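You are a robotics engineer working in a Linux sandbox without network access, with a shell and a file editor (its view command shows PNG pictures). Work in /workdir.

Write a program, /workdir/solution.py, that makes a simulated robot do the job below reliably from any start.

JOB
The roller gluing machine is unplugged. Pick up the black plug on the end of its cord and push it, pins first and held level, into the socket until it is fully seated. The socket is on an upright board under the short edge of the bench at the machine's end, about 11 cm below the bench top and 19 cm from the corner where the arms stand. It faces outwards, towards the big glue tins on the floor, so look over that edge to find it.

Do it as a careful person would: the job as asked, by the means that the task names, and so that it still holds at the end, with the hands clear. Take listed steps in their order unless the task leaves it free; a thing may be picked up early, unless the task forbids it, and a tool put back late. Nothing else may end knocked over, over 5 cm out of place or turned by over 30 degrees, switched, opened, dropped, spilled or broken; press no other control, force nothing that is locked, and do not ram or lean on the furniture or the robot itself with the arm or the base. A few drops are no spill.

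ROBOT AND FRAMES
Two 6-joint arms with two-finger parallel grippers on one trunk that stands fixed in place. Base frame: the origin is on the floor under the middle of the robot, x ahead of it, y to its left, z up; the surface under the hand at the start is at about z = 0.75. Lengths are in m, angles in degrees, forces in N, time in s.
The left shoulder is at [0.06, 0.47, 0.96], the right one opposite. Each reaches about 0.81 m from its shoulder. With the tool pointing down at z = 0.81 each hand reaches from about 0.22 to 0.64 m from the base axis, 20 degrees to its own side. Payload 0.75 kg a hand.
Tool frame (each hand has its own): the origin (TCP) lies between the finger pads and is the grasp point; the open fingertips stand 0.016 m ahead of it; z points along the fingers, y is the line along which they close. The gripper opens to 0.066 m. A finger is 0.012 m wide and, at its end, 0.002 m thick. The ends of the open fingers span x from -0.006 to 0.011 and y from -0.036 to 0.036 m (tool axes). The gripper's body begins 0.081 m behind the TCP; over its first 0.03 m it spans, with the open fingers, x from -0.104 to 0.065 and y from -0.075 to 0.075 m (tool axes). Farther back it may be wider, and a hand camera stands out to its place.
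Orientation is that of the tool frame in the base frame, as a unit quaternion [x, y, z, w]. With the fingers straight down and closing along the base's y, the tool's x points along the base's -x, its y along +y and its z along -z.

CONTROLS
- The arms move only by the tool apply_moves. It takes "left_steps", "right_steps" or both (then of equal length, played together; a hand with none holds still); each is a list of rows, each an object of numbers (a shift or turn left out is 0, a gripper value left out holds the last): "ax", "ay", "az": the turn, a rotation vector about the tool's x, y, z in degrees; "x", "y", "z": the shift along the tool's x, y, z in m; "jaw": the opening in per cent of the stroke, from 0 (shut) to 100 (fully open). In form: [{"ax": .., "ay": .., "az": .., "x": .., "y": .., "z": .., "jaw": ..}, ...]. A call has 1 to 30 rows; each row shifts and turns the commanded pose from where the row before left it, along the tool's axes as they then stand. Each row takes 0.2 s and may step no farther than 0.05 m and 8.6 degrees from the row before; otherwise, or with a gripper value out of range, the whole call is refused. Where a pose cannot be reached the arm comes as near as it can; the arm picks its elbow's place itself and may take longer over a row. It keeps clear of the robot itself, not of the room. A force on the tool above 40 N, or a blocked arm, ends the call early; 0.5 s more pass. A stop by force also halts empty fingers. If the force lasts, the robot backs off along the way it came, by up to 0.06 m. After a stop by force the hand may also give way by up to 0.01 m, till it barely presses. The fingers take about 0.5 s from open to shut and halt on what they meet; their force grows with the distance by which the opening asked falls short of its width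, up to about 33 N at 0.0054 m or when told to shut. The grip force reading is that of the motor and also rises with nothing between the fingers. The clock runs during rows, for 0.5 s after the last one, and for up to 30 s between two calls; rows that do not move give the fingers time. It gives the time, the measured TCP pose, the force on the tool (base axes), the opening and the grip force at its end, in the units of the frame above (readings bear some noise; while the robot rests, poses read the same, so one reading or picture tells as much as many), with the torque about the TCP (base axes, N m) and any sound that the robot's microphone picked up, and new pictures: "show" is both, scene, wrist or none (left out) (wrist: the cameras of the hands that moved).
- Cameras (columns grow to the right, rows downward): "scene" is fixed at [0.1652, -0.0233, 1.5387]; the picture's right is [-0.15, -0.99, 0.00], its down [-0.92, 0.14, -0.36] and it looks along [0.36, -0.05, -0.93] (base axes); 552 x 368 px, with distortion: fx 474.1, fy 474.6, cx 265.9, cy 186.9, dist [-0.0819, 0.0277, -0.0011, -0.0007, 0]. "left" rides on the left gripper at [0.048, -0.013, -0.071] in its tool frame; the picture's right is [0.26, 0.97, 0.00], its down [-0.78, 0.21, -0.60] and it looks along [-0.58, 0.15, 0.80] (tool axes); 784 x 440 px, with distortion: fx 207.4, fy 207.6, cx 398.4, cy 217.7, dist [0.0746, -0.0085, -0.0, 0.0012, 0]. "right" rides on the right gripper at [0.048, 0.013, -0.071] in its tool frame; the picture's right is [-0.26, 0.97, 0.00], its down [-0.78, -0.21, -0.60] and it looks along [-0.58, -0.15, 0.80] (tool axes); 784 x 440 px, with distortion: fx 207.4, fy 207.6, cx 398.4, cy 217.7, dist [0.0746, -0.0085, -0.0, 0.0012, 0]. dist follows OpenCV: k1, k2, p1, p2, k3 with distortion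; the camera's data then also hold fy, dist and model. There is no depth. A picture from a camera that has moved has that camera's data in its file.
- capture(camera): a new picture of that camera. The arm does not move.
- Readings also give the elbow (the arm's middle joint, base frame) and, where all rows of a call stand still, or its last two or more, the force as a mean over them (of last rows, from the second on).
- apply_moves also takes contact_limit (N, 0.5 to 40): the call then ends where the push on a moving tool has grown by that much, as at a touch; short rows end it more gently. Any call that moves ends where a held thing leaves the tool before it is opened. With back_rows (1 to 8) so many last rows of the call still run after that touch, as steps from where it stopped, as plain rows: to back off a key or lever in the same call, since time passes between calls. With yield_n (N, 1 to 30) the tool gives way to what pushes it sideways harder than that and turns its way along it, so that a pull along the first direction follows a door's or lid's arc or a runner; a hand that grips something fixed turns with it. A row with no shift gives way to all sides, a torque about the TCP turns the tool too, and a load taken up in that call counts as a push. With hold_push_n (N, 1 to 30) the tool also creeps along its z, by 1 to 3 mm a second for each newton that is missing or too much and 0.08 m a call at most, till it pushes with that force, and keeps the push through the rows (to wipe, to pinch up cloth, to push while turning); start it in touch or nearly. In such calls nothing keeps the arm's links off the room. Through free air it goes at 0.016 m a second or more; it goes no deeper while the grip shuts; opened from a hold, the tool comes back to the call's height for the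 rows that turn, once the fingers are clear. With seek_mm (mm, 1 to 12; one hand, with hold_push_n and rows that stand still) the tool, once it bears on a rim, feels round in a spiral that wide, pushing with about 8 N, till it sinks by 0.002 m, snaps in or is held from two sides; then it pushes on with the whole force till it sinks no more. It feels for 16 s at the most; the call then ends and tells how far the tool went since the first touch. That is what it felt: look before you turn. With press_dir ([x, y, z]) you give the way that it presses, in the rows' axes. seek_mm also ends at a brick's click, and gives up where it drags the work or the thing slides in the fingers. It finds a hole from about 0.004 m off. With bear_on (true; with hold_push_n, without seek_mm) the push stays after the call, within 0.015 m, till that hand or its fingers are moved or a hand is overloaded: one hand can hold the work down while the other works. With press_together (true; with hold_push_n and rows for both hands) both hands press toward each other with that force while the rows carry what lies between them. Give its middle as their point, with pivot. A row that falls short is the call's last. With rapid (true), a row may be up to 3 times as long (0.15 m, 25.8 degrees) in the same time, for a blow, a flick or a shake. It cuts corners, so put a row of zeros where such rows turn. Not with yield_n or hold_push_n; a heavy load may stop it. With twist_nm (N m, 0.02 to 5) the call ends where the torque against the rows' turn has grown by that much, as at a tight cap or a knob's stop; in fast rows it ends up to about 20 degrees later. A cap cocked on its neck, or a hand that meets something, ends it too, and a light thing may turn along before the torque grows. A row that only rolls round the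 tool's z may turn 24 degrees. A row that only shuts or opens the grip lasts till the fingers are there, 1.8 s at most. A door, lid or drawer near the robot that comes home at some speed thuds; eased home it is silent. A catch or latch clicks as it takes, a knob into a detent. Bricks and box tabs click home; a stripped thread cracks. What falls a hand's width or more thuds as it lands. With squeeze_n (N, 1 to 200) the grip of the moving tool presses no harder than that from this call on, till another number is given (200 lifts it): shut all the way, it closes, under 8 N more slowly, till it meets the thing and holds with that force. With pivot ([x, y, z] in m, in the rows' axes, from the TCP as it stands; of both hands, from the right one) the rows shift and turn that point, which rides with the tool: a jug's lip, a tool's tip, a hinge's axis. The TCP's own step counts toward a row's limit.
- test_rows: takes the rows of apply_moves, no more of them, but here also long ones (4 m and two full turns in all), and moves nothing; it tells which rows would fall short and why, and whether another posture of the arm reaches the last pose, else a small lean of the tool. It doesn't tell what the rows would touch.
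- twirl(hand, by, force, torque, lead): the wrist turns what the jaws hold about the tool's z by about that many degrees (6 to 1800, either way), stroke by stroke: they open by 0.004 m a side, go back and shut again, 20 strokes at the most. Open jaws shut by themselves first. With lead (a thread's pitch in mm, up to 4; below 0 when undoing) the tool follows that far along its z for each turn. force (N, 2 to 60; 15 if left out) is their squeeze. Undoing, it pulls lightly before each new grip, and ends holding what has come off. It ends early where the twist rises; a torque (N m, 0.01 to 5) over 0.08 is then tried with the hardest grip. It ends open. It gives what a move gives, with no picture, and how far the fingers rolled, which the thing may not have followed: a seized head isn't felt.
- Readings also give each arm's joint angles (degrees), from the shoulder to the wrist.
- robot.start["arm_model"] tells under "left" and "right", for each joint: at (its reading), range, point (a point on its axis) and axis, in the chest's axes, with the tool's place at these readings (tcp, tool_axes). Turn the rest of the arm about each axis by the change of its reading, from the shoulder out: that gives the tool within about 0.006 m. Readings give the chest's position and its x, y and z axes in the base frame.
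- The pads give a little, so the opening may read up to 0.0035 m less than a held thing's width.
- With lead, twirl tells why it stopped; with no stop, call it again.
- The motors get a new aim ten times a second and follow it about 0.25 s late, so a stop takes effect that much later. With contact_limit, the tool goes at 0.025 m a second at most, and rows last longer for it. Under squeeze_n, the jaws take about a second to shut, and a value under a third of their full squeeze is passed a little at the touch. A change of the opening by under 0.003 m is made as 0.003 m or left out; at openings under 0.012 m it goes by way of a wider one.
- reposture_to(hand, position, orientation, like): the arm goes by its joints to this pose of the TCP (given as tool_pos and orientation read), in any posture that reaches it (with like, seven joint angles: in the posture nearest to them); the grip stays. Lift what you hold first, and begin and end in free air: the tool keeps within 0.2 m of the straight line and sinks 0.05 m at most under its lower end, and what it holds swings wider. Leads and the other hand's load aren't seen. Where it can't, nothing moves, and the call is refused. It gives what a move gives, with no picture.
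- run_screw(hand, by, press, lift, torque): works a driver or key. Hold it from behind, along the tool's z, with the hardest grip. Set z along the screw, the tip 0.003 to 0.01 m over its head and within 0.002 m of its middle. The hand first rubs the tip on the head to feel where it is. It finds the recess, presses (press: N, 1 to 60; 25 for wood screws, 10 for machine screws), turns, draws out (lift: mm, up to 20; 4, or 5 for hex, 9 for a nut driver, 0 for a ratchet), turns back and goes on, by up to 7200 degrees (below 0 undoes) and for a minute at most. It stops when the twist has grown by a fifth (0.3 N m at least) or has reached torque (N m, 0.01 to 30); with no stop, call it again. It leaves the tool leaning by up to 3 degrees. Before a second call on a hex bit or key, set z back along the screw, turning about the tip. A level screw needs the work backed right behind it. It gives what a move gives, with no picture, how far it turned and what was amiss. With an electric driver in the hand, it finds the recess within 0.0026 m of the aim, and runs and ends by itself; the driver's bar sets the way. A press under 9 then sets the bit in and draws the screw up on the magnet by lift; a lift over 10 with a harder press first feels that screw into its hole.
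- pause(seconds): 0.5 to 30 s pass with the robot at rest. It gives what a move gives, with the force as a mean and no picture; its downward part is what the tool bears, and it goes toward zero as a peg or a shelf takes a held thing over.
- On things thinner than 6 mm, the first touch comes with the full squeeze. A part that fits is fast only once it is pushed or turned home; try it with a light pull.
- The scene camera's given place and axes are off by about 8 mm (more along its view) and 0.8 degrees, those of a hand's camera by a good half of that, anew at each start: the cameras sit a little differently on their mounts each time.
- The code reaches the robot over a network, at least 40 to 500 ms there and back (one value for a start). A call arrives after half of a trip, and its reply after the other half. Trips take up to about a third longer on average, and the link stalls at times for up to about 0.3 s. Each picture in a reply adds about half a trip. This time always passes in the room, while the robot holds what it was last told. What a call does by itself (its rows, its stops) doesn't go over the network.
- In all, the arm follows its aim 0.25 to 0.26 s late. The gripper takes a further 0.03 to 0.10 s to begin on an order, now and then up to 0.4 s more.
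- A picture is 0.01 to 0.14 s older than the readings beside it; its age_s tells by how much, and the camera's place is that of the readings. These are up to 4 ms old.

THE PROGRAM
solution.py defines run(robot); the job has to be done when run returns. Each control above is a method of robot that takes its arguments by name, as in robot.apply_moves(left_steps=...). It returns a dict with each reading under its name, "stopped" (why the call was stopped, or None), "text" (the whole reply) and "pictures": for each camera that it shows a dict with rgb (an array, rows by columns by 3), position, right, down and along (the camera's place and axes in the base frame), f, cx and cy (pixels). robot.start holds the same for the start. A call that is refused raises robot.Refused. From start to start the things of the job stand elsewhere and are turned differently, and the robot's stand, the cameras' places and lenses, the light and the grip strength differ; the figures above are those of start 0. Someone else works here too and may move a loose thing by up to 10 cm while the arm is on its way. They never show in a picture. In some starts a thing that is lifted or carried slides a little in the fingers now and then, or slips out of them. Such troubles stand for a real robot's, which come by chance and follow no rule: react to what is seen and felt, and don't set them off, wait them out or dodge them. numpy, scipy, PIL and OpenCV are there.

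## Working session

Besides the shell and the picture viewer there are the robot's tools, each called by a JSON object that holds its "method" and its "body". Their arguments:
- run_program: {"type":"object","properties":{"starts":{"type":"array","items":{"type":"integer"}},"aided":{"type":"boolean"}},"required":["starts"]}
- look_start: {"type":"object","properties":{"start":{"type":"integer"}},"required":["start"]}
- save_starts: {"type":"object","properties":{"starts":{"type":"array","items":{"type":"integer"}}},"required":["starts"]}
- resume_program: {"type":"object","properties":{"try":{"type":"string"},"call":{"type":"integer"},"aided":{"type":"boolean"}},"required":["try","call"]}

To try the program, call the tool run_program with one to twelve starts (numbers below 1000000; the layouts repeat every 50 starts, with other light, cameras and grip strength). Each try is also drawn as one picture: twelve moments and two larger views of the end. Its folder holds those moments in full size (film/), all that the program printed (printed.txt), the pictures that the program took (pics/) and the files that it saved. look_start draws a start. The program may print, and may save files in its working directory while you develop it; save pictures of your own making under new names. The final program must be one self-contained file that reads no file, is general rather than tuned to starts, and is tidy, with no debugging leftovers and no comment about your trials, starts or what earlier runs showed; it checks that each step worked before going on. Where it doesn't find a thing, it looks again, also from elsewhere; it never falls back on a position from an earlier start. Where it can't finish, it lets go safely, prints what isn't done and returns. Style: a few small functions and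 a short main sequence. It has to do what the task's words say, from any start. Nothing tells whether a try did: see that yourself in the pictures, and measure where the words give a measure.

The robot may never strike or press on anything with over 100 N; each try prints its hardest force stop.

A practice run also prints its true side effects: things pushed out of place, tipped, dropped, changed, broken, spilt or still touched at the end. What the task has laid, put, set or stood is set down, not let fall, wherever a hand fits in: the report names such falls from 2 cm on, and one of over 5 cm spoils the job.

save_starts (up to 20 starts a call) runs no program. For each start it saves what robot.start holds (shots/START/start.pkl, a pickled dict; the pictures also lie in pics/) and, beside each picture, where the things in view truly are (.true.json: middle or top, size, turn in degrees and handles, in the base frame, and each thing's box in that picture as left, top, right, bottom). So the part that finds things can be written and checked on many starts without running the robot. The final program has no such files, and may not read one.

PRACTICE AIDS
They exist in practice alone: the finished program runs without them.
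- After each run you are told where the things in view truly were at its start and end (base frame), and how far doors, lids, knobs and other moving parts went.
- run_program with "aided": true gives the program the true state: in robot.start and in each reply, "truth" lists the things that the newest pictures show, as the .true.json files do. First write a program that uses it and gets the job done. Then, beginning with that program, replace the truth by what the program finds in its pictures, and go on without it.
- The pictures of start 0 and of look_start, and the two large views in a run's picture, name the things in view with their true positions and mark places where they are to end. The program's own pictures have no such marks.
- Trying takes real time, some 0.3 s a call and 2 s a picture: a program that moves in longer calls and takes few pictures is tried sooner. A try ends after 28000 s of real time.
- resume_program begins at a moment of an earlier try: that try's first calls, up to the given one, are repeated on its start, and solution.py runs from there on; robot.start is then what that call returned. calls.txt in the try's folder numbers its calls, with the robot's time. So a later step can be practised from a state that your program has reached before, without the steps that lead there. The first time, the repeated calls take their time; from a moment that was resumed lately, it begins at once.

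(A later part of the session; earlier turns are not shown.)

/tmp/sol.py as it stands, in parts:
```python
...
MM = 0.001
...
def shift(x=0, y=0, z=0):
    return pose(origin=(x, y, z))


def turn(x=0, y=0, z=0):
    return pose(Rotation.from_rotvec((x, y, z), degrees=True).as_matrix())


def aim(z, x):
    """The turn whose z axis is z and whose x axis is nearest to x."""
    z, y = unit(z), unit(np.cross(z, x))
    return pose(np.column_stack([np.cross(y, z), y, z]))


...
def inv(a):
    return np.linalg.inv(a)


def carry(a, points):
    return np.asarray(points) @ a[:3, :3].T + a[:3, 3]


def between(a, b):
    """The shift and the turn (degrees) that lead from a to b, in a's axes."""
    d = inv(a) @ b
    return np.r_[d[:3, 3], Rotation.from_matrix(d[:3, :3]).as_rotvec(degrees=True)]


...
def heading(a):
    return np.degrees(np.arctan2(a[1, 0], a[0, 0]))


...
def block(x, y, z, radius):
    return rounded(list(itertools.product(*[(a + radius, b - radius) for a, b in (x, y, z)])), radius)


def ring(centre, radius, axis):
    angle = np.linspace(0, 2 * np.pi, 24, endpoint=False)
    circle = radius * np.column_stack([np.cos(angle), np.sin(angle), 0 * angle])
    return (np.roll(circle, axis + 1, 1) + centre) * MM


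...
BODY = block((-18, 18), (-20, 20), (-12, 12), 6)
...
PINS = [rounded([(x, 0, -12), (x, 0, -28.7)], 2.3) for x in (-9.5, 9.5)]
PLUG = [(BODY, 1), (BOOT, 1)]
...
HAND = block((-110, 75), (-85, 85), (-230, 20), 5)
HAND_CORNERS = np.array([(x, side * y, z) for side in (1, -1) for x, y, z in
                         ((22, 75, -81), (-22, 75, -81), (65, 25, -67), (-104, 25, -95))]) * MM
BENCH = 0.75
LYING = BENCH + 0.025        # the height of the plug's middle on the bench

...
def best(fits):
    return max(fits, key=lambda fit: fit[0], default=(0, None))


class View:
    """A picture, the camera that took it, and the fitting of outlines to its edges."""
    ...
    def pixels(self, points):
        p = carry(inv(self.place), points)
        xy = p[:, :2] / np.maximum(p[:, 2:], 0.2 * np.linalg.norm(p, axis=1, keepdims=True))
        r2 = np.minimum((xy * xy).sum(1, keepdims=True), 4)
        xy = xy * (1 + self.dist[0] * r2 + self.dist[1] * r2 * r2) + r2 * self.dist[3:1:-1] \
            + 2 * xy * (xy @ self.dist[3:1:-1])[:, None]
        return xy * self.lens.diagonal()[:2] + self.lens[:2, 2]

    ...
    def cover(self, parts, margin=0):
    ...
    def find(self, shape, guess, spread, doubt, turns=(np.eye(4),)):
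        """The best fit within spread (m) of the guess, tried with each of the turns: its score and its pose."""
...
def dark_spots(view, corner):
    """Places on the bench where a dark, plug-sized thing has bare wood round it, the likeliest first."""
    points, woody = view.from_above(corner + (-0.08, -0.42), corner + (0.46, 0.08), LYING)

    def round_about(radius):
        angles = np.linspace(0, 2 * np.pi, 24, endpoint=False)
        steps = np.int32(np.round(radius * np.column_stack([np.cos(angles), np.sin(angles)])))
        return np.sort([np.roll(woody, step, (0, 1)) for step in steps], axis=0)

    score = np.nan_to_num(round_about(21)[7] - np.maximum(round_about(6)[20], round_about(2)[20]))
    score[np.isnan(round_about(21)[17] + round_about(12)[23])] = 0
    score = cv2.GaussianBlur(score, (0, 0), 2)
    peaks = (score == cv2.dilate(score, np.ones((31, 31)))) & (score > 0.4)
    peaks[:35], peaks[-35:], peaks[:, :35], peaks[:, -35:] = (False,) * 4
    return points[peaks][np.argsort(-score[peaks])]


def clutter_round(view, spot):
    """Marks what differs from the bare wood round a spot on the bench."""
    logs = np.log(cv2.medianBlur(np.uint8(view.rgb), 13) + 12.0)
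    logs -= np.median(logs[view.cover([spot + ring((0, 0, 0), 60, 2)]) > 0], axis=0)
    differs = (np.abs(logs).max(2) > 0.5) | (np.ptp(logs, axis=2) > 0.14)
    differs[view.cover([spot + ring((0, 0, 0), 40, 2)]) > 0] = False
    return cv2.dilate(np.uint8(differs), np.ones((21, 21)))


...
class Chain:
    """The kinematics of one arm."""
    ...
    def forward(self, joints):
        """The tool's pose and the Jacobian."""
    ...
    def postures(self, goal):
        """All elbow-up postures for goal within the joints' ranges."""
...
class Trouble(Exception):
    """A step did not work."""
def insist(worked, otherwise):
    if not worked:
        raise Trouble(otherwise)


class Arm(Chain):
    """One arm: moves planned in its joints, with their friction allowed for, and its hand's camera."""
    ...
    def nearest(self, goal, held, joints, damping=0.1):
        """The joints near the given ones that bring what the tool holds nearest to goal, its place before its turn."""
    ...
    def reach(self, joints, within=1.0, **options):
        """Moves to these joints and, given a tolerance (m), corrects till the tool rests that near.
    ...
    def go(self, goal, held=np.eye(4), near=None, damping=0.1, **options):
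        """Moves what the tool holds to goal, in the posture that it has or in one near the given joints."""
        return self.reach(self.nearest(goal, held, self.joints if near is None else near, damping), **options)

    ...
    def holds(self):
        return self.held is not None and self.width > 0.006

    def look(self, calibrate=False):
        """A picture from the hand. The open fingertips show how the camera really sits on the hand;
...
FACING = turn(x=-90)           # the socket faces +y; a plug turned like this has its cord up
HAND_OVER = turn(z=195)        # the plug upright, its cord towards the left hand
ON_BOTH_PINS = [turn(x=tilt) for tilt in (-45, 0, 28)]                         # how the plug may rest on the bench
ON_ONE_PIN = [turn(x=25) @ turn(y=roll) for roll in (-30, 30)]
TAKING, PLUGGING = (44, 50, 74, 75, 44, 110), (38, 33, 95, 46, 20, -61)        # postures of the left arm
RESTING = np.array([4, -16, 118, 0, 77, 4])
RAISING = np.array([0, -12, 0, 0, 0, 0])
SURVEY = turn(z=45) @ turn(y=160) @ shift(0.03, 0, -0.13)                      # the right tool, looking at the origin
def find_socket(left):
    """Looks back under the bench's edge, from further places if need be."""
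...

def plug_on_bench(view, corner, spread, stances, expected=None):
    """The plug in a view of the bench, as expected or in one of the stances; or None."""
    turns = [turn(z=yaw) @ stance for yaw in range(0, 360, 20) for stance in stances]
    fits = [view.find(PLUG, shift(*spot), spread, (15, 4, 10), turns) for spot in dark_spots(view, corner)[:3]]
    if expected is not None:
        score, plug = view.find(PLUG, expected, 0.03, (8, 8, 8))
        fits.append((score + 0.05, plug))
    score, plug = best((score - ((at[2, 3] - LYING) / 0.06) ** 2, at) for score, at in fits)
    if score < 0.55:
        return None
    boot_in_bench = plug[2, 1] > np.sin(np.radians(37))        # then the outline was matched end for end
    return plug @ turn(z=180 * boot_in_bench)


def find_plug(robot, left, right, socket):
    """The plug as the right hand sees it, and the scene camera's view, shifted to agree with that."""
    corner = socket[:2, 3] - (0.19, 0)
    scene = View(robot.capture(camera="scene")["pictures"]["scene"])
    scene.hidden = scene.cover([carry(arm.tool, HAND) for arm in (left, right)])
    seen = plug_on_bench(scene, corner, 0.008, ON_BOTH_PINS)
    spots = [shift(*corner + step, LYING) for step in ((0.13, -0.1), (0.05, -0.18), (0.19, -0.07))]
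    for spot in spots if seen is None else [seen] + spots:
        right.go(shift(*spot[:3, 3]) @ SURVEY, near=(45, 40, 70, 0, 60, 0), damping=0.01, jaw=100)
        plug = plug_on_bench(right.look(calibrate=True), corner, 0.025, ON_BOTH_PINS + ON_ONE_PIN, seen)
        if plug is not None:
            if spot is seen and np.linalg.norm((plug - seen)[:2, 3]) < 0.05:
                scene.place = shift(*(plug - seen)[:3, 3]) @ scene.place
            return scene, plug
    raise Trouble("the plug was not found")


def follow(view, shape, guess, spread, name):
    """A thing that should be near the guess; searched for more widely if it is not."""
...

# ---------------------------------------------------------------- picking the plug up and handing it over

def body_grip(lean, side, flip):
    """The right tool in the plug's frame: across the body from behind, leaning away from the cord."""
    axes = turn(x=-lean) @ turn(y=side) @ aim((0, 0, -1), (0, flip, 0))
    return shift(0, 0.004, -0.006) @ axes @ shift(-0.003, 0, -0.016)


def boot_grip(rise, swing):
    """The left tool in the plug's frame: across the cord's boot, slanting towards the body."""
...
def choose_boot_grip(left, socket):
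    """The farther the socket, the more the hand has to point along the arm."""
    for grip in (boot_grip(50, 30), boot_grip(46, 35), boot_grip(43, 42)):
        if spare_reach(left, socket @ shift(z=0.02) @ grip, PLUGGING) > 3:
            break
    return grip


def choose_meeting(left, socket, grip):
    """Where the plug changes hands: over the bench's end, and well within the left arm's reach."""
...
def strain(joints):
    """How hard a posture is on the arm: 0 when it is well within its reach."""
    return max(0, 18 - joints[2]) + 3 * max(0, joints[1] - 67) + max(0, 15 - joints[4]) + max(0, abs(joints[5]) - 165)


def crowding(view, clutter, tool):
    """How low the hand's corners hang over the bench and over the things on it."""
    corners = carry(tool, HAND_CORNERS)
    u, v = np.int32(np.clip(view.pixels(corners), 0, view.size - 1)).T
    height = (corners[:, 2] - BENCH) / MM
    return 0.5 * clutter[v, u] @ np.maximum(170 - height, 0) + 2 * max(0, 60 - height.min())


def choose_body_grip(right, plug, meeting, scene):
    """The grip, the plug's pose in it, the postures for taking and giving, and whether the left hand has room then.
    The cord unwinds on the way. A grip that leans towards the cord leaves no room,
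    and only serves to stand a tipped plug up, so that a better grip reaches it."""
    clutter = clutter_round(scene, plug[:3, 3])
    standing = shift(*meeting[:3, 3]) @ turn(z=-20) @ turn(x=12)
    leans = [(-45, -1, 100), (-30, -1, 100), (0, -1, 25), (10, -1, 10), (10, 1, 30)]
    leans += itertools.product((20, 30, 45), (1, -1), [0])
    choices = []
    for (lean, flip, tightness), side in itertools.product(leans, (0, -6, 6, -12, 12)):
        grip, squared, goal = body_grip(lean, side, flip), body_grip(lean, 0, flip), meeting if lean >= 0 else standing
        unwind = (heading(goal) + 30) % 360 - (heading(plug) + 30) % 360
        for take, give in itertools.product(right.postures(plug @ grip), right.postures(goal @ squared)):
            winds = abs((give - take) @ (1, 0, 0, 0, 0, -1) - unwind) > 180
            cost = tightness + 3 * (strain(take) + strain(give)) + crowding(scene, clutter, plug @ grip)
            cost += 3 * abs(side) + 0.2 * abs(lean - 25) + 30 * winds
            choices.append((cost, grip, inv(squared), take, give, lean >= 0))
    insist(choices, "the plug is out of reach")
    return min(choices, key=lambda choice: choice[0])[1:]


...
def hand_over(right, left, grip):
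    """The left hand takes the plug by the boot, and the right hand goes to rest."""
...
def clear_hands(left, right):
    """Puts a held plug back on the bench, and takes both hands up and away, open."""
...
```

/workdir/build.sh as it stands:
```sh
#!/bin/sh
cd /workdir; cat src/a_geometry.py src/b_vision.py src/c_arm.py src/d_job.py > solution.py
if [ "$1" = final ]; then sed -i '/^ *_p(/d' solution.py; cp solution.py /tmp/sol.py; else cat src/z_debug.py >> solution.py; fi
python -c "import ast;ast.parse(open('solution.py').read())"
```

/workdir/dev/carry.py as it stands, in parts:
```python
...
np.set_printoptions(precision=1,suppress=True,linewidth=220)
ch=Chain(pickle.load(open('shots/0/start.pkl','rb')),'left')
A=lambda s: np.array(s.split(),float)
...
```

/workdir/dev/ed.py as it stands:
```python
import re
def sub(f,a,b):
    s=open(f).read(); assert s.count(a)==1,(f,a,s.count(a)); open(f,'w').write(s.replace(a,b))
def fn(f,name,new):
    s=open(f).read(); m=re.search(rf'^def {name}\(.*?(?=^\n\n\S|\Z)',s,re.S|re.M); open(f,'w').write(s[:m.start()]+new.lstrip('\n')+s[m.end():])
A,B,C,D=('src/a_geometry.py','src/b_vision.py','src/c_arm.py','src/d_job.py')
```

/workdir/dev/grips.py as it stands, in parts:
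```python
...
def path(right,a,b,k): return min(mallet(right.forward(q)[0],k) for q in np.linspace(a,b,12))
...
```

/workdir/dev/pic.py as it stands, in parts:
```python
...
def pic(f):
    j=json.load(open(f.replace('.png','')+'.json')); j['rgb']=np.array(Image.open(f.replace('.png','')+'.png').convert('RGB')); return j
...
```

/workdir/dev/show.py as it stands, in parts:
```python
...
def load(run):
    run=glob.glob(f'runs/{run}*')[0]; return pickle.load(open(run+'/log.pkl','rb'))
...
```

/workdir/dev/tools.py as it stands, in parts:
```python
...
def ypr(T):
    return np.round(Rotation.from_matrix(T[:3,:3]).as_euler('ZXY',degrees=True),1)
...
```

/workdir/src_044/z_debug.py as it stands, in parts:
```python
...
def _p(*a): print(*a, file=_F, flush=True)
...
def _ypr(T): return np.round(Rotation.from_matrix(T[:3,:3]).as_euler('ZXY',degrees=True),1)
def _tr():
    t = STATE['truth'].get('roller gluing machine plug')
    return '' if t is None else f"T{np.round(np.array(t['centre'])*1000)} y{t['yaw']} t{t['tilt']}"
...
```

View /tmp/a.png

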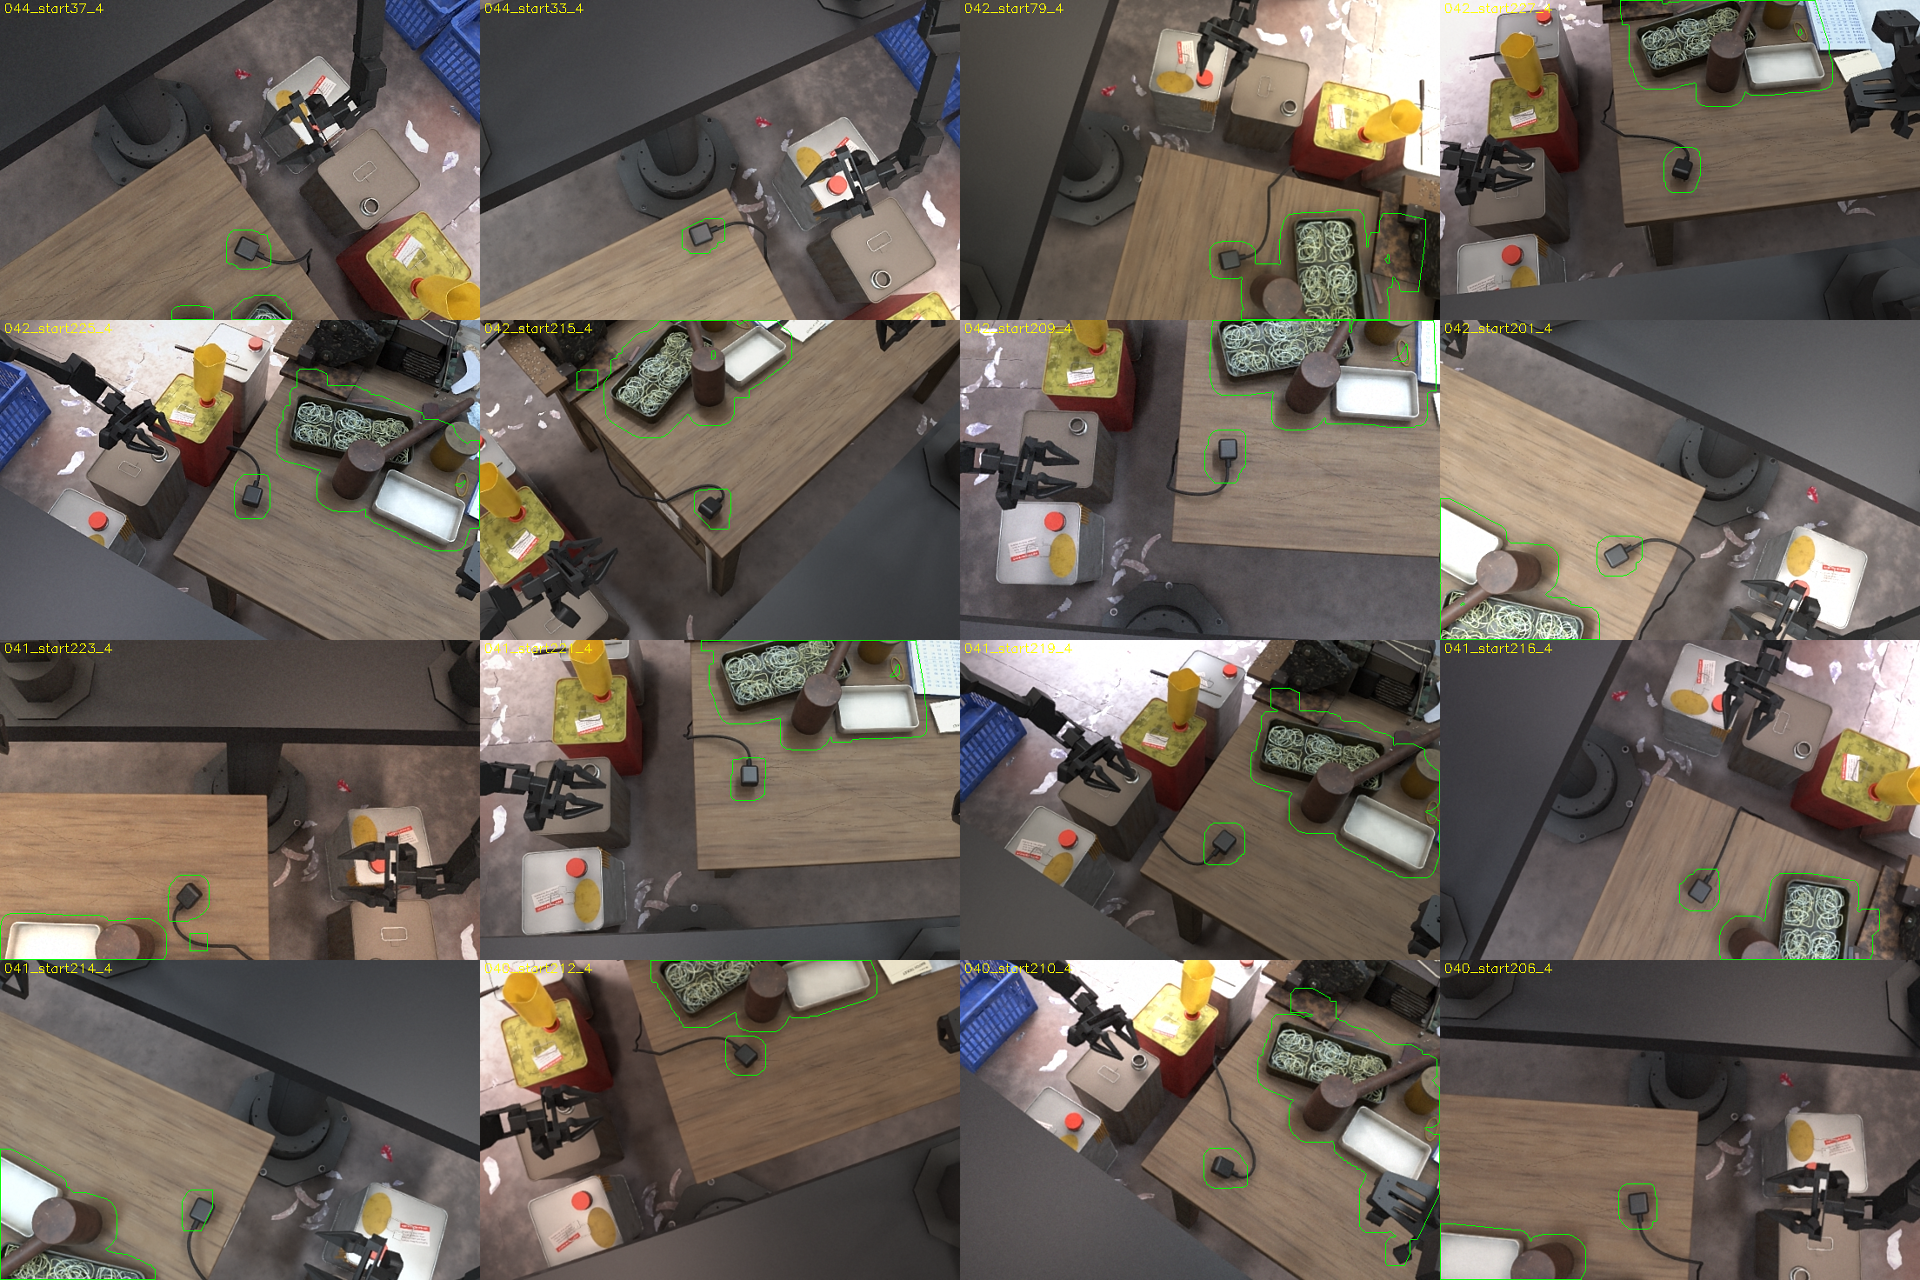

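```bash
cd /workdir && python - <<'E'
exec(open('dev/ed.py').read())
fn(B,'clutter_round','''
def clutter_test(view, corner, spot):
    """A function that tells which points are seen against things on the bench, other than the one at the spot."""
    def patch(x, y):
        return view.cover([np.r_[corner, BENCH] + block(x, y, (0, 0), 0)])

    logs = np.log(cv2.medianBlur(np.uint8(view.rgb), 13) + 12.0)
    logs -= np.median(logs[patch((45, 280), (-220, -45)) > 0], axis=0)
    not_wood = (np.abs(logs).max(2) > 0.5) | (np.ptp(logs, axis=2) > 0.14)
    not_wood[view.cover([spot + ring((0, 0, 0), 40, 2)]) > 0] = False
    clutter = cv2.dilate(not_wood * patch((45, 560), (-500, -45)), np.ones((21, 21))).T
    return lambda points: clutter[tuple(np.int32(np.clip(view.pixels(points), 0, view.size - 1)).T)]
''')
sub(D,'''ON_BOTH_PINS = [turn(x=tilt) for tilt in (-45, 0, 28)]                         # how the plug may rest on the bench
ON_ONE_PIN = [turn(x=25) @ turn(y=roll) for roll in (-30, 30)]
''','''ON_BOTH_PINS = [turn(x=tilt) for tilt in (-45, 0, 25, 45)]                     # how the plug may rest on the bench
ON_ONE_PIN = [turn(x=tilt) @ turn(y=way * roll) for tilt, roll in ((24, 28), (18, 48), (5, 68)) for way in (1, -1)]
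''')
fn(D,'plug_on_bench','''
def plug_on_bench(view, spots, spread, expected=None):
    """The plug in a view of the bench, as expected or resting anyhow at one of the spots; or None."""
    turns = [turn(z=yaw) @ stance for yaw in range(0, 360, 20) for stance in ON_BOTH_PINS + ON_ONE_PIN]
    fits = [view.find(PLUG, shift(*spot), spread, (15, 6, 10), turns) for spot in spots]
    if expected is not None:
        score, plug = view.find(PLUG, expected, 0.025, (8, 8, 8))
        fits.append((score + 0.05, plug))
    score, plug = best((score - ((at[2, 3] - LYING) / 0.06) ** 2, at) for score, at in fits)
    return plug if score > 0.55 else None
''')
fn(D,'find_plug','''
def find_plug(robot, left, right, socket):
    """The plug as the right hand sees it, and a test for what stands round it."""
    corner = socket[:2, 3] - (0.19, 0)
    scene = View(robot.capture(camera="scene")["pictures"]["scene"])
    scene.hidden = scene.cover([carry(arm.tool, HAND) for arm in (left, right)])
    seen = plug_on_bench(scene, dark_spots(scene, corner), 0.008)
    spots = [shift(*corner + step, LYING) for step in ((0.13, -0.1), (0.05, -0.18), (0.19, -0.03))]
    for spot in spots if seen is None else [seen] + spots:
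        right.go(shift(*spot[:3, 3]) @ SURVEY, near=(45, 40, 70, 0, 60, 0), damping=0.01, jaw=100)
        view = right.look(calibrate=True)
        plug = plug_on_bench(view, dark_spots(view, corner), 0.025, seen)
        if plug is not None:
            if spot is seen and np.linalg.norm((plug - seen)[:2, 3]) < 0.05:
                scene.place = shift(*(plug - seen)[:3, 3]) @ scene.place
            return plug, clutter_test(scene, corner, plug[:3, 3])
    raise Trouble("the plug was not found")
''')
sub(B,'''    """Places on the bench where a dark, plug-sized thing has bare wood round it, the likeliest first."""''','''    """The three likeliest places on the bench where a dark, plug-sized thing has bare wood beside it."""''')
sub(B,"return points[peaks][np.argsort(-score[peaks])]","return points[peaks][np.argsort(-score[peaks])[:3]]")
fn(D,'body_grip','''
def body_grip(lean, side, flip):
    """The right tool in the plug's frame: across the body, leaning away from the cord, from behind or from a side.
    From far round a side it takes the body's nose, clear of the pins."""
    tips = turn(y=side) @ shift(0, 0.004 if abs(side) < 45 else 0.012, -0.008)
    return tips @ turn(x=-lean) @ aim((0, 0, -1), (0, flip, 0)) @ shift(-0.003, 0, -0.016)
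''')
fn(D,'crowding','''
def crowding(cluttered, tool):
    """How low the hand's corners and open fingertips hang over the bench and over the things on it."""
    corners, tips = carry(tool, HAND_CORNERS), carry(tool, OPEN_TIPS)
    height, lowest_tip = (corners[:, 2] - BENCH) / MM, (tips[:, 2].min() - BENCH) / MM
    over_things = 0.5 * cluttered(corners) @ np.maximum(170 - height, 0)
    return over_things + 2 * max(0, 60 - height.min()) + 20 * max(0, 8 - lowest_tip)
''')
sub(A,"BENCH = 0.75\n","OPEN_TIPS = np.array([(3, 35, 16), (3, -35, 16)]) * MM\nBENCH = 0.75\n")
fn(D,'choose_body_grip','''
def destinations(plug, meeting, lean, side, flip):
    """Where a grip can take the plug: a cost, the pose, and whether it changes hands there.
    A grip that leaves the left hand no room only serves to stand the plug where a better grip reaches it."""
    tightness = max(0, 20 - lean - side / 4) * (3 if flip > 0 else 1.25)
    if tightness <= 30:
        yield tightness, shift(z=0.03 * (abs(side) > 45)) @ meeting @ turn(y=-side / 4), True
    for yaw in (-35, 0, 35):
        yield 100, shift(*meeting[:3, 3]) @ turn(z=heading(plug) + yaw) @ turn(x=12) @ turn(y=-0.4 * side), False


def choose_body_grip(right, plug, meeting, cluttered):
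    """The grip, the postures for taking and giving, and whether the plug changes hands. The cord unwinds on the way."""
    grips = list(itertools.product((-45, -30, 0, 10, 20, 30, 45), (0, -12, 12, -25, 25), (1, -1)))
    grips += itertools.product((0, 15, 30), (-70, 70), (1, -1))
    choices = []
    for lean, side, flip in grips:
        grip = body_grip(lean, side, flip)
        for take in right.postures(plug @ grip):
            taking = 3 * strain(take) + crowding(cluttered, plug @ grip) + 9 * abs(side) ** 0.5 + 0.2 * abs(lean - 25)
            for cost, goal, changes_hands in destinations(plug, meeting, lean, side, flip):
                unwind = (heading(goal) + 30) % 360 - (heading(plug) + 30) % 360 if changes_hands else 0
                for give in right.postures(goal @ grip):
                    winds = abs((give - take) @ (1, 0, 0, 0, 0, -1) - unwind) > 180
                    choices.append((taking + cost + 3 * strain(give) + 30 * winds, grip, take, give, changes_hands))
    insist(choices, "the plug is out of reach")
    return min(choices, key=lambda choice: choice[0])[1:]
''')
fn(D,'hover','''
def hover(right, tool, posture, height):
    """Takes the open hand to a height over this pose; gives the view from there."""
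    insist(right.go(shift(z=height) @ tool, near=posture, stride=0.02), "the right hand met something")
    return right.look(calibrate=True)


def carry_low(right, joints):
    """Takes the plug to these joints, level and low over the bench."""
    height = right.forward(joints)[0][2, 3]
    for step in np.linspace(right.joints, joints, 4)[1:]:
        tool, jac = right.forward(step)
        rise = max(height - tool[2, 3], BENCH + 0.05 - carry(tool, HAND_CORNERS)[:, 2].min())
        step[1] += np.degrees(rise / jac[2, 1])
        insist(right.holds() and right.reach(step, stride=0.02) and right.holds(), "the plug left the right hand")
''')
fn(D,'pick_up','''
def pick_up(right, plug, cluttered, meeting):
    """Takes the plug by its body and holds it out. It plans anew if the plug looks otherwise from near."""
    for _ in range(3):
        grip, take, give, changes_hands = choose_body_grip(right, plug, meeting, cluttered)
        _p('grip', _grip(grip), take, give, changes_hands)
        right.reach(take + RAISING)
        planned, plug = plug, plug_on_bench(hover(right, plug @ grip, take, 0.05), [plug[:3, 3]], 0.012, plug)
        insist(plug is not None, "the plug is not where it was")
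        if np.linalg.norm(between(planned, plug)[3:]) < 18:
            break
        right.reach(right.joints + RAISING)
    plug = follow(hover(right, plug @ grip, take, 0.02), PLUG, plug, 0.006, "plug")
    insist(right.go(plug @ grip, within=0.002, stride=0.015), "the right hand met something")
    across = np.ptp(BODY @ grip[:3, 1])
    insist(right.take(inv(grip), across - 0.009, across + 0.004), "the plug was not gripped")
    insist(right.go(shift(z=0.04) @ right.tool, stride=0.015), "the plug was not lifted")
    carry_low(right, give)
    if not changes_hands:
        right.taken_at = right.joints
        raise Trouble("the plug had to be stood up first")
''')
sub('src/z_debug.py',"def _tr():","""def _grip(g):
    z = g[:3, 2]; return f"lean {np.degrees(np.arcsin(-z[1])):.0f} side {np.degrees(np.arctan2(-z[0], -z[2])):.0f} flip {np.sign(g[1, 0]):.0f}"
def _tr():""")
E
./build.sh final; cat > dev/sweep2.py <<'E'
import pickle,sys,time,numpy as np
src=open('/tmp/sol.py').read().replace("return min(choices, key=lambda choice: choice[0])[1:]","return min(choices, key=lambda choice: choice[0])"); exec(src)
from multiprocessing import Pool
st=pickle.load(open('shots/0/start.pkl','rb')); R=Chain(st,'right')
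def job(a):
    sock,xy,yaw=a; out=[]; meeting=shift(sock[0]-0.06,sock[1]-0.1,0.82)@HAND_OVER; t=time.time()
    for tilt,roll in ((0,0),(27,0),(-45,0),(22,30),(22,-30),(18,48),(18,-48),(3,68),(3,-68)):
        plug=turn(z=yaw)@turn(x=tilt)@turn(y=roll); plug=shift(*xy,BENCH-carry(plug,np.vstack([BODY]+PINS))[:,2].min())@plug
        try:
            c,g,take,give,room=choose_body_grip(R,plug,meeting,lambda p:np.zeros(len(p))); z=g[:3,2]
            out.append(f'{c:4.0f} l{np.degrees(np.arcsin(-z[1])):3.0f} s{np.degrees(np.arctan2(-z[0], -z[2]))+.01:3.0f}{"R" if room else "-"}')
        except Trouble: out.append('OUT'.ljust(15))
    return f'{xy} {yaw:5d} '+' |'.join(out)+f' {(time.time()-t)/9:.1f}s'
with Pool(2) as P:
    for l in P.imap(job,[(s,xy,yaw) for s,xy in (((0.48,-0.002),(0.44,-0.1)),((0.53,0.048),(0.598,0.02)),((0.48,0.048),(0.5,-0.03))) for yaw in range(-180,180,45)]): print(l,flush=True)
E
OMP_NUM_THREADS=1 timeout 550 python dev/sweep2.py
```

```text
(0.44, -0.1)  -180    1 l 20 s  0R |   1 l 20 s  0R | 111 l-30 s  0- |   1 l 20 s  0R |   1 l 30 s  0R |  46 l 30 s-25R |  46 l 20 s 25R | 176 l 30 s-70- |  76 l 30 s 70R 2.2s
(0.44, -0.1)  -135    1 l 20 s  0R |   1 l 20 s  0R | 111 l-30 s  0- |   1 l 20 s  0R |  32 l 20 s 12R |  46 l 30 s-25R |  76 l 30 s 70R | 176 l 30 s-70- |  76 l 30 s 70R 1.7s
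(0.44, -0.1)   -90    1 l 20 s  0R |   1 l 20 s  0R | 111 l-30 s  0- |   1 l 20 s  0R |  16 l 10 s  0R |  46 l 30 s-25R |  51 l 20 s 25R | 177 l 15 s-70- |  77 l 15 s 70R 1.7s
(0.44, -0.1)   -45   16 l 10 s  0R |   1 l 20 s  0R | 111 l-30 s  0- |   1 l 20 s  0R |   1 l 20 s  0R |  65 l 20 s-25R |  46 l 20 s 25R | 177 l 15 s-70- | 107 l 15 s 70R 1.3s
(0.44, -0.1)     0    1 l 20 s  0R |   1 l 20 s  0R | 111 l-30 s  0- |  32 l 30 s-12R |  30 l 45 s  0R |  75 l 20 s-25R |  49 l 20 s 25R | 177 l 15 s-70- |  77 l 15 s 70R 1.5s
(0.44, -0.1)    45    1 l 20 s  0R |   1 l 20 s  0R | 111 l-30 s  0- |  32 l 30 s-12R |   1 l 20 s  0R |  72 l 45 s-25R |  46 l 20 s 25R | 176 l 30 s-70- |  77 l 15 s 70R 1.8s
(0.44, -0.1)    90    1 l 20 s  0R |   1 l 20 s  0R | 111 l-30 s  0- |   1 l 30 s  0R |   1 l 20 s  0R |  46 l 30 s-25R |  46 l 20 s 25R | 176 l 30 s-70- |  76 l 30 s 70R 1.6s
(0.44, -0.1)   135    1 l 20 s  0R |   1 l 20 s  0R | 162 l -0 s-12R |   1 l 20 s  0R |   1 l 20 s  0R |  46 l 30 s-25R |  46 l 20 s 25R | 177 l 15 s-70- |  77 l 15 s 70R 1.6s
(0.598, 0.02)  -180  124 l 45 s 25R | 306 l 30 s 70R | 257 l 10 s 25R | 139 l 45 s 12R |OUT             | 172 l 45 s-12R |OUT             | 433 l 30 s-25R |OUT             1.1s
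(0.598, 0.02)  -135  474 l -0 s 70R | 309 l 30 s 70R |OUT             | 161 l 10 s 12R | 175 l -0 s 70R | 238 l 20 s  0R |OUT             | 542 l 10 s-12R |OUT             1.0s
(0.598, 0.02)   -90  227 l-45 s 25- | 269 l-30 s 25- |OUT             | 214 l-30 s  0- |OUT             | 239 l-30 s-25- |OUT             | 565 l-30 s-25- |OUT             1.0s
(0.598, 0.02)   -45  158 l-45 s  0- | 231 l-30 s  0- |OUT             | 228 l-30 s-25- | 227 l-30 s 12- | 294 l-45 s-25- | 253 l-30 s 25- |OUT             |OUT             1.0s
(0.598, 0.02)     0  250 l-45 s-25- | 275 l-30 s-25- |OUT             |OUT             | 210 l-30 s  0- |OUT             | 250 l-30 s 25- |OUT             | 571 l-30 s 25- 1.1s
(0.598, 0.02)    45  571 l -0 s-70- | 403 l 30 s-70- | 777 l -0 s-70- |OUT             | 206 l 10 s-12R |OUT             | 234 l 20 s  0R |OUT             | 437 l 10 s 25R 1.6s
(0.598, 0.02)    90   91 l 30 s-25R | 406 l 30 s-70- | 314 l -0 s-25- |OUT             | 139 l 45 s-12R |OUT             | 165 l 45 s 12R |OUT             | 433 l 30 s 25R 1.2s
(0.598, 0.02)   135   48 l 45 s  0R |OUT             | 137 l -0 s  0R |OUT             |OUT             |OUT             |OUT             |OUT             |OUT             1.4s
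(0.5, -0.03)  -180    1 l 20 s  0R |   4 l 45 s  0R | 116 l -0 s  0R |   1 l 20 s  0R |  35 l 45 s 12R |  46 l 30 s-25R |  65 l 45 s 25R | 176 l 30 s-70- |  76 l 30 s 70R 1.3s
(0.5, -0.03)  -135   32 l 20 s 12R |  32 l 20 s 12R | 142 l-30 s 12- |   1 l 20 s  0R |  82 l 30 s 70R |  46 l 30 s-25R |  76 l 30 s 70R | 430 l 20 s-25R |OUT             1.5s
(0.5, -0.03)   -90   60 l -0 s 12R |  16 l 10 s  0R | 145 l-45 s 12- |   1 l 20 s  0R |  67 l -0 s 25R |  54 l 20 s-25R |  77 l 15 s 70R | 434 l 10 s-25R |OUT             1.1s
(0.5, -0.03)   -45  111 l-30 s  0- |  16 l 10 s  0R |OUT             |  37 l -0 s  0R |  37 l -0 s  0R | 150 l -0 s-25- |  67 l -0 s 25R | 557 l-30 s-25- | 557 l-30 s 25- 1.2s
(0.5, -0.03)     0   98 l -0 s-12R |  33 l 10 s  0R | 145 l-45 s-12- | 150 l -0 s-25- |   7 l 20 s  0R | 177 l 15 s-70- |  46 l 20 s 25R |OUT             | 448 l 10 s 25R 1.6s
(0.5, -0.03)    45   41 l 20 s-12R |  32 l 30 s-12R | 142 l-30 s-12- | 182 l 30 s-70- |   1 l 20 s  0R | 176 l 30 s-70- |  46 l 20 s 25R |OUT             | 421 l 20 s 25R 1.7s
(0.5, -0.03)    90    1 l 20 s  0R |   4 l 45 s  0R | 111 l-30 s  0- |  49 l 45 s-25R |   1 l 20 s  0R |  96 l 45 s-25R |  46 l 20 s 25R | 176 l 30 s-70- |  76 l 30 s 70R 1.4s
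(0.5, -0.03)   135    1 l 20 s  0R |   4 l 45 s  0R | 162 l -0 s-12R |   1 l 30 s  0R |   1 l 30 s  0R |  46 l 30 s-25R |  46 l 30 s 25R | 177 l 15 s-70- |  77 l 15 s 70R 1.0s
```

```bash
cd /workdir && python - <<'E'
exec(open('dev/ed.py').read())
fn(D,'body_grip','''
def body_grip(lean, side, flip):
    """The right tool in the plug's frame: across the body, leaning away from the cord, from behind or from a side.
    From far round a side it takes the body's nose, clear of the pins."""
    axes = turn(y=side) @ turn(x=-lean) @ aim((0, 0, -1), (0, flip, 0))
    return shift(y=0.005 if abs(side) < 45 else 0.014) @ axes @ shift(-0.003, 0, -0.007)
''')
E
./build.sh final; cat > /tmp/sw2.py <<'E'
import pickle,sys,numpy as np
sys.path.insert(0,'/tmp'); import sol; from sol import *
np.set_printoptions(precision=0,suppress=True,linewidth=200)
st=pickle.load(open('shots/0/start.pkl','rb'))
class Rb: start=st
L,R=Arm(Rb,'left'),Arm(Rb,'right')
for s in ((0.43,0.048),(0.48,-0.002),(0.48,0.048),(0.53,-0.052),(0.53,0.048)):
    sock=shift(*s,0.64)@FACING; g=choose_boot_grip(L,sock); m0=choose_meeting(L,sock,g); print(s)
    for side,dx,dz,p,r in ((-70,-.04,0,0,25),(-70,-.04,0,-10,30),(-70,-.04,0.02,-10,30),(-70,-.02,0.02,-15,35),(70,-.04,.02,-10,-15),(70,-.04,.03,-10,-30),(70,-.02,.02,-15,-35)):
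        m=shift(dx,0,dz)@m0@turn(x=p)@turn(y=r)
        t=m@g; j=L.nearest(t,np.eye(4),TAKING,0.01); o=[]
        lo=((carry(t,HAND_CORNERS)[:,2].min()-BENCH)*1000).round()
        for lean,flip in itertools.product((15,30),(1,-1)):
            t=m@body_grip(lean,side,flip); P=R.postures(t)
            o.append(f"{min(strain(p) for p in P):3.0f}/{P[0][1]:.0f}/{(carry(t,HAND_CORNERS)[:,2].min()-BENCH)*1000:3.0f}" if P else '    -     ')
        print('  ',side,dx,dz,p,r,j,lo,o)
E
python /tmp/sw2.py
```

```text
(0.43, 0.048)
   -70 -0.04 0 0 25 [ 55.  32. 107. 112.  20.  58.] 53.0 ['  0/61/ 74', '    -     ', '  0/54/ 64', '  0/53/ 62']
   -70 -0.04 0 -10 30 [ 58.  31. 102.  52.  14. 115.] 87.0 ['  0/55/ 73', '  0/55/ 71', '  0/52/ 60', '  0/51/ 53']
   -70 -0.04 0.02 -10 30 [ 58.  28. 102.  44.  16. 123.] 107.0 ['  0/53/ 93', '  0/53/ 91', '  0/49/ 80', '  0/49/ 73']
   -70 -0.02 0.02 -15 35 [ 58.  30.  95.  19.  21. 144.] 121.0 ['  0/52/ 96', '  0/52/ 95', '  0/50/ 75', '  0/49/ 63']
   70 -0.04 0.02 -10 -15 [ 46.  37.  94.  75.  49. 122.] 86.0 ['  0/25/ 65', '  0/25/ 63', ' 60/27/ 54', ' 60/27/ 52']
   70 -0.04 0.03 -10 -30 [ 44.  40.  92.  81.  58. 128.] 76.0 ['  3/19/103', '  3/19/101', '  0/20/ 90', '  0/21/ 83']
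   70 -0.02 0.02 -15 -35 [ 42.  44.  85.  77.  61. 139.] 71.0 [' 22/22/ 96', ' 23/22/ 95', '  0/24/ 75', '  0/25/ 63']
(0.48, -0.002)
   -70 -0.04 0 0 25 [54. 42. 88. 82. 20. 88.] 53.0 ['  0/63/ 74', '    -     ', '  0/57/ 64', '  0/56/ 62']
   -70 -0.04 0 -10 30 [ 56.  41.  82.  34.  22. 133.] 87.0 ['  0/57/ 73', '  0/57/ 71', '  0/54/ 60', '  0/54/ 53']
   -70 -0.04 0.02 -10 30 [ 56.  39.  81.  31.  24. 137.] 107.0 ['  0/55/ 93', '  0/55/ 91', '  0/52/ 80', '  0/52/ 73']
   -70 -0.02 0.02 -15 35 [ 56.  42.  73.  15.  31. 147.] 121.0 ['  0/55/ 96', '  0/55/ 95', '  0/53/ 75', '  0/53/ 63']
   70 -0.04 0.02 -10 -15 [ 46.  49.  71.  66.  53. 136.] 86.0 ['  0/23/ 65', '  0/24/ 63', '  0/26/ 54', '  0/27/ 52']
   70 -0.04 0.03 -10 -30 [ 44.  52.  68.  74.  60. 142.] 76.0 ['  6/18/103', ' 25/18/101', '  0/20/ 90', '  0/21/ 83']
   70 -0.02 0.02 -15 -35 [ 42.  57.  58.  70.  65. 154.] 71.0 ['  9/21/ 96', '  3/21/ 95', '  6/25/ 75', '  0/26/ 63']
(0.48, 0.048)
   -70 -0.04 0 0 25 [50. 36. 99. 95. 22. 71.] 53.0 ['    -     ', '    -     ', '  0/64/ 64', '  0/63/ 62']
   -70 -0.04 0 -10 30 [ 52.  35.  94.  48.  19. 116.] 87.0 ['  0/67/ 73', '  0/66/ 71', '  0/60/ 60', '  0/60/ 53']
   -70 -0.04 0.02 -10 30 [ 52.  32.  94.  43.  21. 122.] 107.0 ['  0/65/ 93', '  0/64/ 91', '  0/58/ 80', '    -     ']
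   -70 -0.02 0.02 -15 35 [ 53.  34.  87.  22.  26. 137.] 121.0 ['  0/64/ 96', '  0/63/ 95', '  0/59/ 75', '    -     ']
   70 -0.04 0.02 -10 -15 [ 42.  43.  83.  69.  53. 128.] 86.0 ['  0/27/ 65', '  0/27/ 63', '  0/29/ 54', '  0/30/ 52']
   70 -0.04 0.03 -10 -30 [ 40.  46.  80.  76.  62. 134.] 76.0 ['  8/22/103', '  8/22/101', '  0/24/ 90', '  0/25/ 83']
   70 -0.02 0.02 -15 -35 [ 38.  51.  72.  72.  66. 145.] 71.0 [' 21/26/ 96', '  8/26/ 95', '  8/28/ 75', '  0/29/ 63']
(0.53, -0.052)
   -70 -0.04 0 0 25 [ 58.  48.  71.  41.  21. 152.] 67.0 ['  0/63/ 74', '  0/63/ 72', '  0/60/ 64', '  0/60/ 62']
   -70 -0.04 0 -10 30 [ 60.  51.  59.  16.  37. 175.] 101.0 ['  0/59/ 73', '  0/59/ 71', '  0/58/ 60', '  0/58/ 53']
   -70 -0.04 0.02 -10 30 [ 59.  50.  58.  16.  39. 175.] 121.0 ['  0/57/ 93', '  0/57/ 91', '  0/56/ 80', '  0/56/ 73']
   -70 -0.02 0.02 -15 35 [ 59.  56.  44.  11.  52. 175.] 139.0 ['  0/58/ 96', '  0/58/ 95', '  0/58/ 75', '  0/58/ 63']
   70 -0.04 0.02 -10 -15 [ 50.  55.  61.  71.  49. 155.] 75.0 ['  0/21/ 65', '  0/21/ 63', '  0/26/ 54', '  0/27/ 52']
   70 -0.04 0.03 -10 -30 [ 48.  57.  61.  85.  55. 153.] 64.0 ['  4/15/103', '  0/16/101', '  5/21/ 90', '  0/22/ 83']
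   70 -0.02 0.02 -15 -35 [ 46.  63.  52.  82.  58. 165.] 57.0 ['  8/20/ 96', '  0/21/ 95', ' 61/27/ 75', '  0/28/ 63']
(0.53, 0.048)
   -70 -0.04 0 0 25 [45. 41. 90. 81. 26. 83.] 53.0 ['    -     ', '    -     ', '    -     ', '    -     ']
   -70 -0.04 0 -10 30 [ 48.  40.  84.  43.  25. 118.] 87.0 ['    -     ', '    -     ', '    -     ', '    -     ']
   -70 -0.04 0.02 -10 30 [ 48.  38.  84.  40.  27. 122.] 107.0 ['    -     ', '    -     ', '    -     ', '    -     ']
   -70 -0.02 0.02 -15 35 [ 48.  40.  76.  23.  32. 134.] 121.0 ['    -     ', '    -     ', '    -     ', '    -     ']
   70 -0.04 0.02 -10 -15 [ 38.  49.  69.  64.  59. 134.] 86.0 ['  0/31/ 65', '  0/31/ 63', '  0/32/ 54', '  0/33/ 52']
   70 -0.04 0.03 -10 -30 [ 36.  53.  66.  71.  67. 141.] 76.0 [' 13/27/103', ' 13/27/101', '  4/28/ 90', '  0/29/ 83']
   70 -0.02 0.02 -15 -35 [ 35.  59.  54.  67.  72. 153.] 71.0 ['  7/30/ 96', '  6/30/ 95', '  9/33/ 75', '  0/34/ 63']
```

```bash
cd /workdir && python - <<'E'
exec(open('dev/ed.py').read())
fn(D,'destinations','''
def destinations(plug, meeting, lean, side, flip):
    """Where a grip can take the plug: a cost, the pose, and whether it changes hands there.
    A grip that leaves the left hand no room only serves to stand the plug where a better grip reaches it."""
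    if abs(side) > 45:
        return [(0, shift(-0.06, 0, 0.02) @ meeting @ turn(x=-6) @ turn(y=-side / 3), True)]
    tightness = max(0, 20 - lean - side / 4) * (3 if flip > 0 else 1.25)
    if tightness <= 30:
        return [(tightness, meeting @ turn(y=-side / 3), True)]
    return [(100, shift(*meeting[:3, 3]) @ turn(z=heading(plug) + yaw) @ turn(x=12), False) for yaw in (0, -35, 35)]
''')
fn(D,'choose_body_grip','''
def choose_body_grip(right, plug, meeting, cluttered):
    """The grip, the postures for taking and giving, and whether the plug changes hands. The cord unwinds on the way."""
    def postures(tool):
        return [(3 * strain(joints) + crowding(cluttered, tool), joints) for joints in right.postures(tool)]

    choices = []
    for (lean, side), flip in itertools.product(BODY_GRIPS, (1, -1)):
        grip, slant = body_grip(lean, side, flip), 9 * abs(side) ** 0.5 + 0.2 * abs(lean - 25)
        for tightness, goal, changes_hands in destinations(plug, meeting, lean, side, flip):
            unwind = (heading(goal) + 30) % 360 - (heading(plug) + 30) % 360 if changes_hands else 0
            for (taking, take), (giving, give) in itertools.product(postures(plug @ grip), postures(goal @ grip)):
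                winds = abs((give - take) @ (1, 0, 0, 0, 0, -1) - unwind) > 180
                choices.append((slant + tightness + taking + giving + 30 * winds, grip, take, give, changes_hands))
    insist(choices, "the plug is out of reach")
    return min(choices, key=lambda choice: choice[0])[1:]
''')
sub(D,'''# ---------------------------------------------------------------- picking the plug up and handing it over

''','''# ---------------------------------------------------------------- picking the plug up and handing it over

BODY_GRIPS = [*itertools.product((-60, -45, -30, 0, 10, 20, 30, 45, 60, 72), (0, -12, 12, -25, 25)),
              *itertools.product((15, 30), (-70, 70))]


''')
E
cat > src/y_stress.py <<'E'


# ======== PRACTICE ONLY: lets the plug go on purpose, to exercise the recovery
def run(robot):
    rng = np.random.default_rng(int(abs(robot.start['left_tool_pos'][0]) * 1e4))
    left, right = Arm(robot, "left"), Arm(robot, "right")
    left.other, right.other = right, left
    right.reach(RESTING)
    socket = find_socket(left); grip = choose_boot_grip(left, socket); meeting = choose_meeting(left, socket, grip)
    fails, first, out = 0, None, []
    for k in range(7):
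        try:
            plug, cluttered = find_plug(robot, left, right, socket)
            first = plug if first is None else first
            tilt = STATE['truth'].get('roller gluing machine plug', {}).get('tilt')
            pick_up(right, plug, cluttered, meeting)
            if abs(right.held[2, 0]) > 0.25 or k == 4:
                hand_over(right, left, grip); _p('TROUBLE test: left lets go'); left.grip(100); out.append(f'HAND(t{tilt})')
            else:
                f = rng.uniform(0, 1); a, b = ((heading(x) + 30) % 360 - 30 for x in (first, meeting))
                goal = shift(*(first + f * (meeting - first))[:2, 3], meeting[2, 3]) @ turn(z=a + f * (b - a))
                near = right.joints + np.array([0, 0, 0, 0, 0, (1 - f) * (b - a)])
                carry_low(right, right.nearest(goal, right.held, near, 0.3)); _p('TROUBLE test: right lets go'); right.grip(100); out.append(f'ok(t{tilt})')
            fails = 0
        except Trouble as t:
            _p('TROUBLE', t); fails += 1; out.append(str(t)[4:])
        clear_hands(left, right)
        if fails == 3: break
    print('; '.join(out))
E
cat > build.sh <<'E'
#!/bin/sh
cd /workdir; cat src/a_geometry.py src/b_vision.py src/c_arm.py src/d_job.py > solution.py
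if [ "$1" = stress ]; then cat src/y_stress.py >> solution.py; fi
if [ "$1" = final ]; then sed -i '/^ *_p(/d' solution.py; cp solution.py /tmp/sol.py; else cat src/z_debug.py >> solution.py; fi
python -c "import ast;ast.parse(open('solution.py').read())"
E
cat > dev/finder.py <<'E'
"""Replays the finder on dev/cases; prints the cases where a step is off."""
exec(open('dev/pic.py').read())
import os,time
from multiprocessing import Pool
def view(e):
    v=View(e['picture'],e['place']); v.hidden=np.unpackbits(e['hidden'])[:v.grey.size].reshape(v.grey.shape); return v
def err(c,p):
    if p is None: return 999
    t=c['scene'][0]['truth']
    if t:
        if np.linalg.norm(p[:2,3]-t['centre'][:2])>0.05: return 888
        tilt=np.degrees(np.arccos(p[2,2]))
        return round(max(min(abs((h-t['yaw']+180)%360-180) for h in (heading(p),ypr(p)[0])),abs(tilt-t['tilt'])))
    if not c['hovers'] or c['hovers'][-1]['score']<0.7: return -1
    r=c['hovers'][-1]['at']
    return 888 if np.linalg.norm((p-r)[:2,3])>0.05 else round(np.linalg.norm(between(r,p)[3:]))
def job(f):
    c=pickle.load(open(f,'rb')); corner=c['socket'][:2,3]-(0.19,0); t0=time.process_time()
    s=view(c['scene'][0]); seen=plug_on_bench(s,dark_spots(s,corner),0.008)
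    h=view(c['surveys'][0]); p=plug_on_bench(h,dark_spots(h,corner),0.025,seen); P=[seen,p]
    if c['hovers'] and p is not None: P.append(plug_on_bench(view(c['hovers'][0]),[p[:3,3]],0.012,p))
    t=c['scene'][0]['truth']
    return c['name'],[err(c,q) for q in P],[None if q is None else ypr(q).round() for q in P],t and (t['yaw'],t['tilt']),round(time.process_time()-t0)
if __name__=='__main__':
    cv2.setNumThreads(1); E=[]
    with Pool(2) as P:
        for r in P.imap(job,[f for a in sys.argv[1:] for f in sorted(glob.glob(f'dev/cases/{a}*'))]):
            E.append(r)
            if max(r[1])>18 or os.environ.get('ALL'): print(*r,flush=True)
    for k in range(3):
        e=np.array([r[1][k] for r in E if len(r[1])>k and r[1][k]>=0]); print(k,len(e),'median',np.median(e),'>18:',(e>18).sum())
    print('time',np.mean([r[-1] for r in E]))
E
OMP_NUM_THREADS=1 OPENBLAS_NUM_THREADS=1 timeout 570 python dev/finder.py 0 | sed 's/array//g'
```

```text
037_start79_4 [28, 2, 1] [([115., -37.,  -4.]), ([115.,   7.,   0.]), ([115.,   8.,   1.])] (115.0, 9) 11
040_start206_4 [33, 3, 4] [([99., 17., 28.]), ([104.,   0.,   3.]), ([104.,  -1.,   4.])] (101.0, 0) 9
040_start207_4 [23, 8, 7] [([152.,  28.,   5.]), ([156.,  12.,   4.]), ([158.,  11.,   0.])] (151.0, 5) 8
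041_start214_4 [33, 0, 1] [([88., 19., 25.]), ([95., -3.,  1.]), ([95., -3.,  1.])] None 7
041_start220_163 [999, 999] [None, None] None 5
041_start220_177 [999, 999] [None, None] None 4
041_start220_4 [26, 4, 1] [([-83.,   0.,   0.]), ([-89.,  30.,   2.]), ([-87.,  27.,  -0.])] None 8
041_start224_4 [44, 2, 1] [([ 90., -42.,   7.]), ([97.,  2.,  1.]), ([96., -1., -0.])] None 7
042_start205_4 [28, 3, 1] [([167.,  20., -23.]), ([159.,  -2.,  -2.]), ([161.,  -2.,  -4.])] None 11
042_start209_4 [35, 7, 1] [([-83.,  26., -26.]), ([-83.,  -3.,   1.]), ([-85.,   3.,   2.])] None 9
042_start220_4 [22, 12, 7] [([-84.,  41.,   2.]), ([-89.,  31.,   2.]), ([-87.,  26.,   0.])] None 8
044_start34_4 [29, 16, 3] [([-14.,  18.,  25.]), ([-5.,  5., 16.]), ([-8., -3., -2.])] (-11.0, 1) 11
044_start37_4 [30, 11, 5] [([120.,  15., -28.]), ([116.,   5., -11.]), ([115.,   2.,  -6.])] (119.0, 1) 8
0 62 median 4.0 >18: 13
1 62 median 3.0 >18: 2
2 59 median 1.0 >18: 0
time 9.359375
```

```bash
cd /workdir && ./build.sh stress
```

```text
(no output)
```

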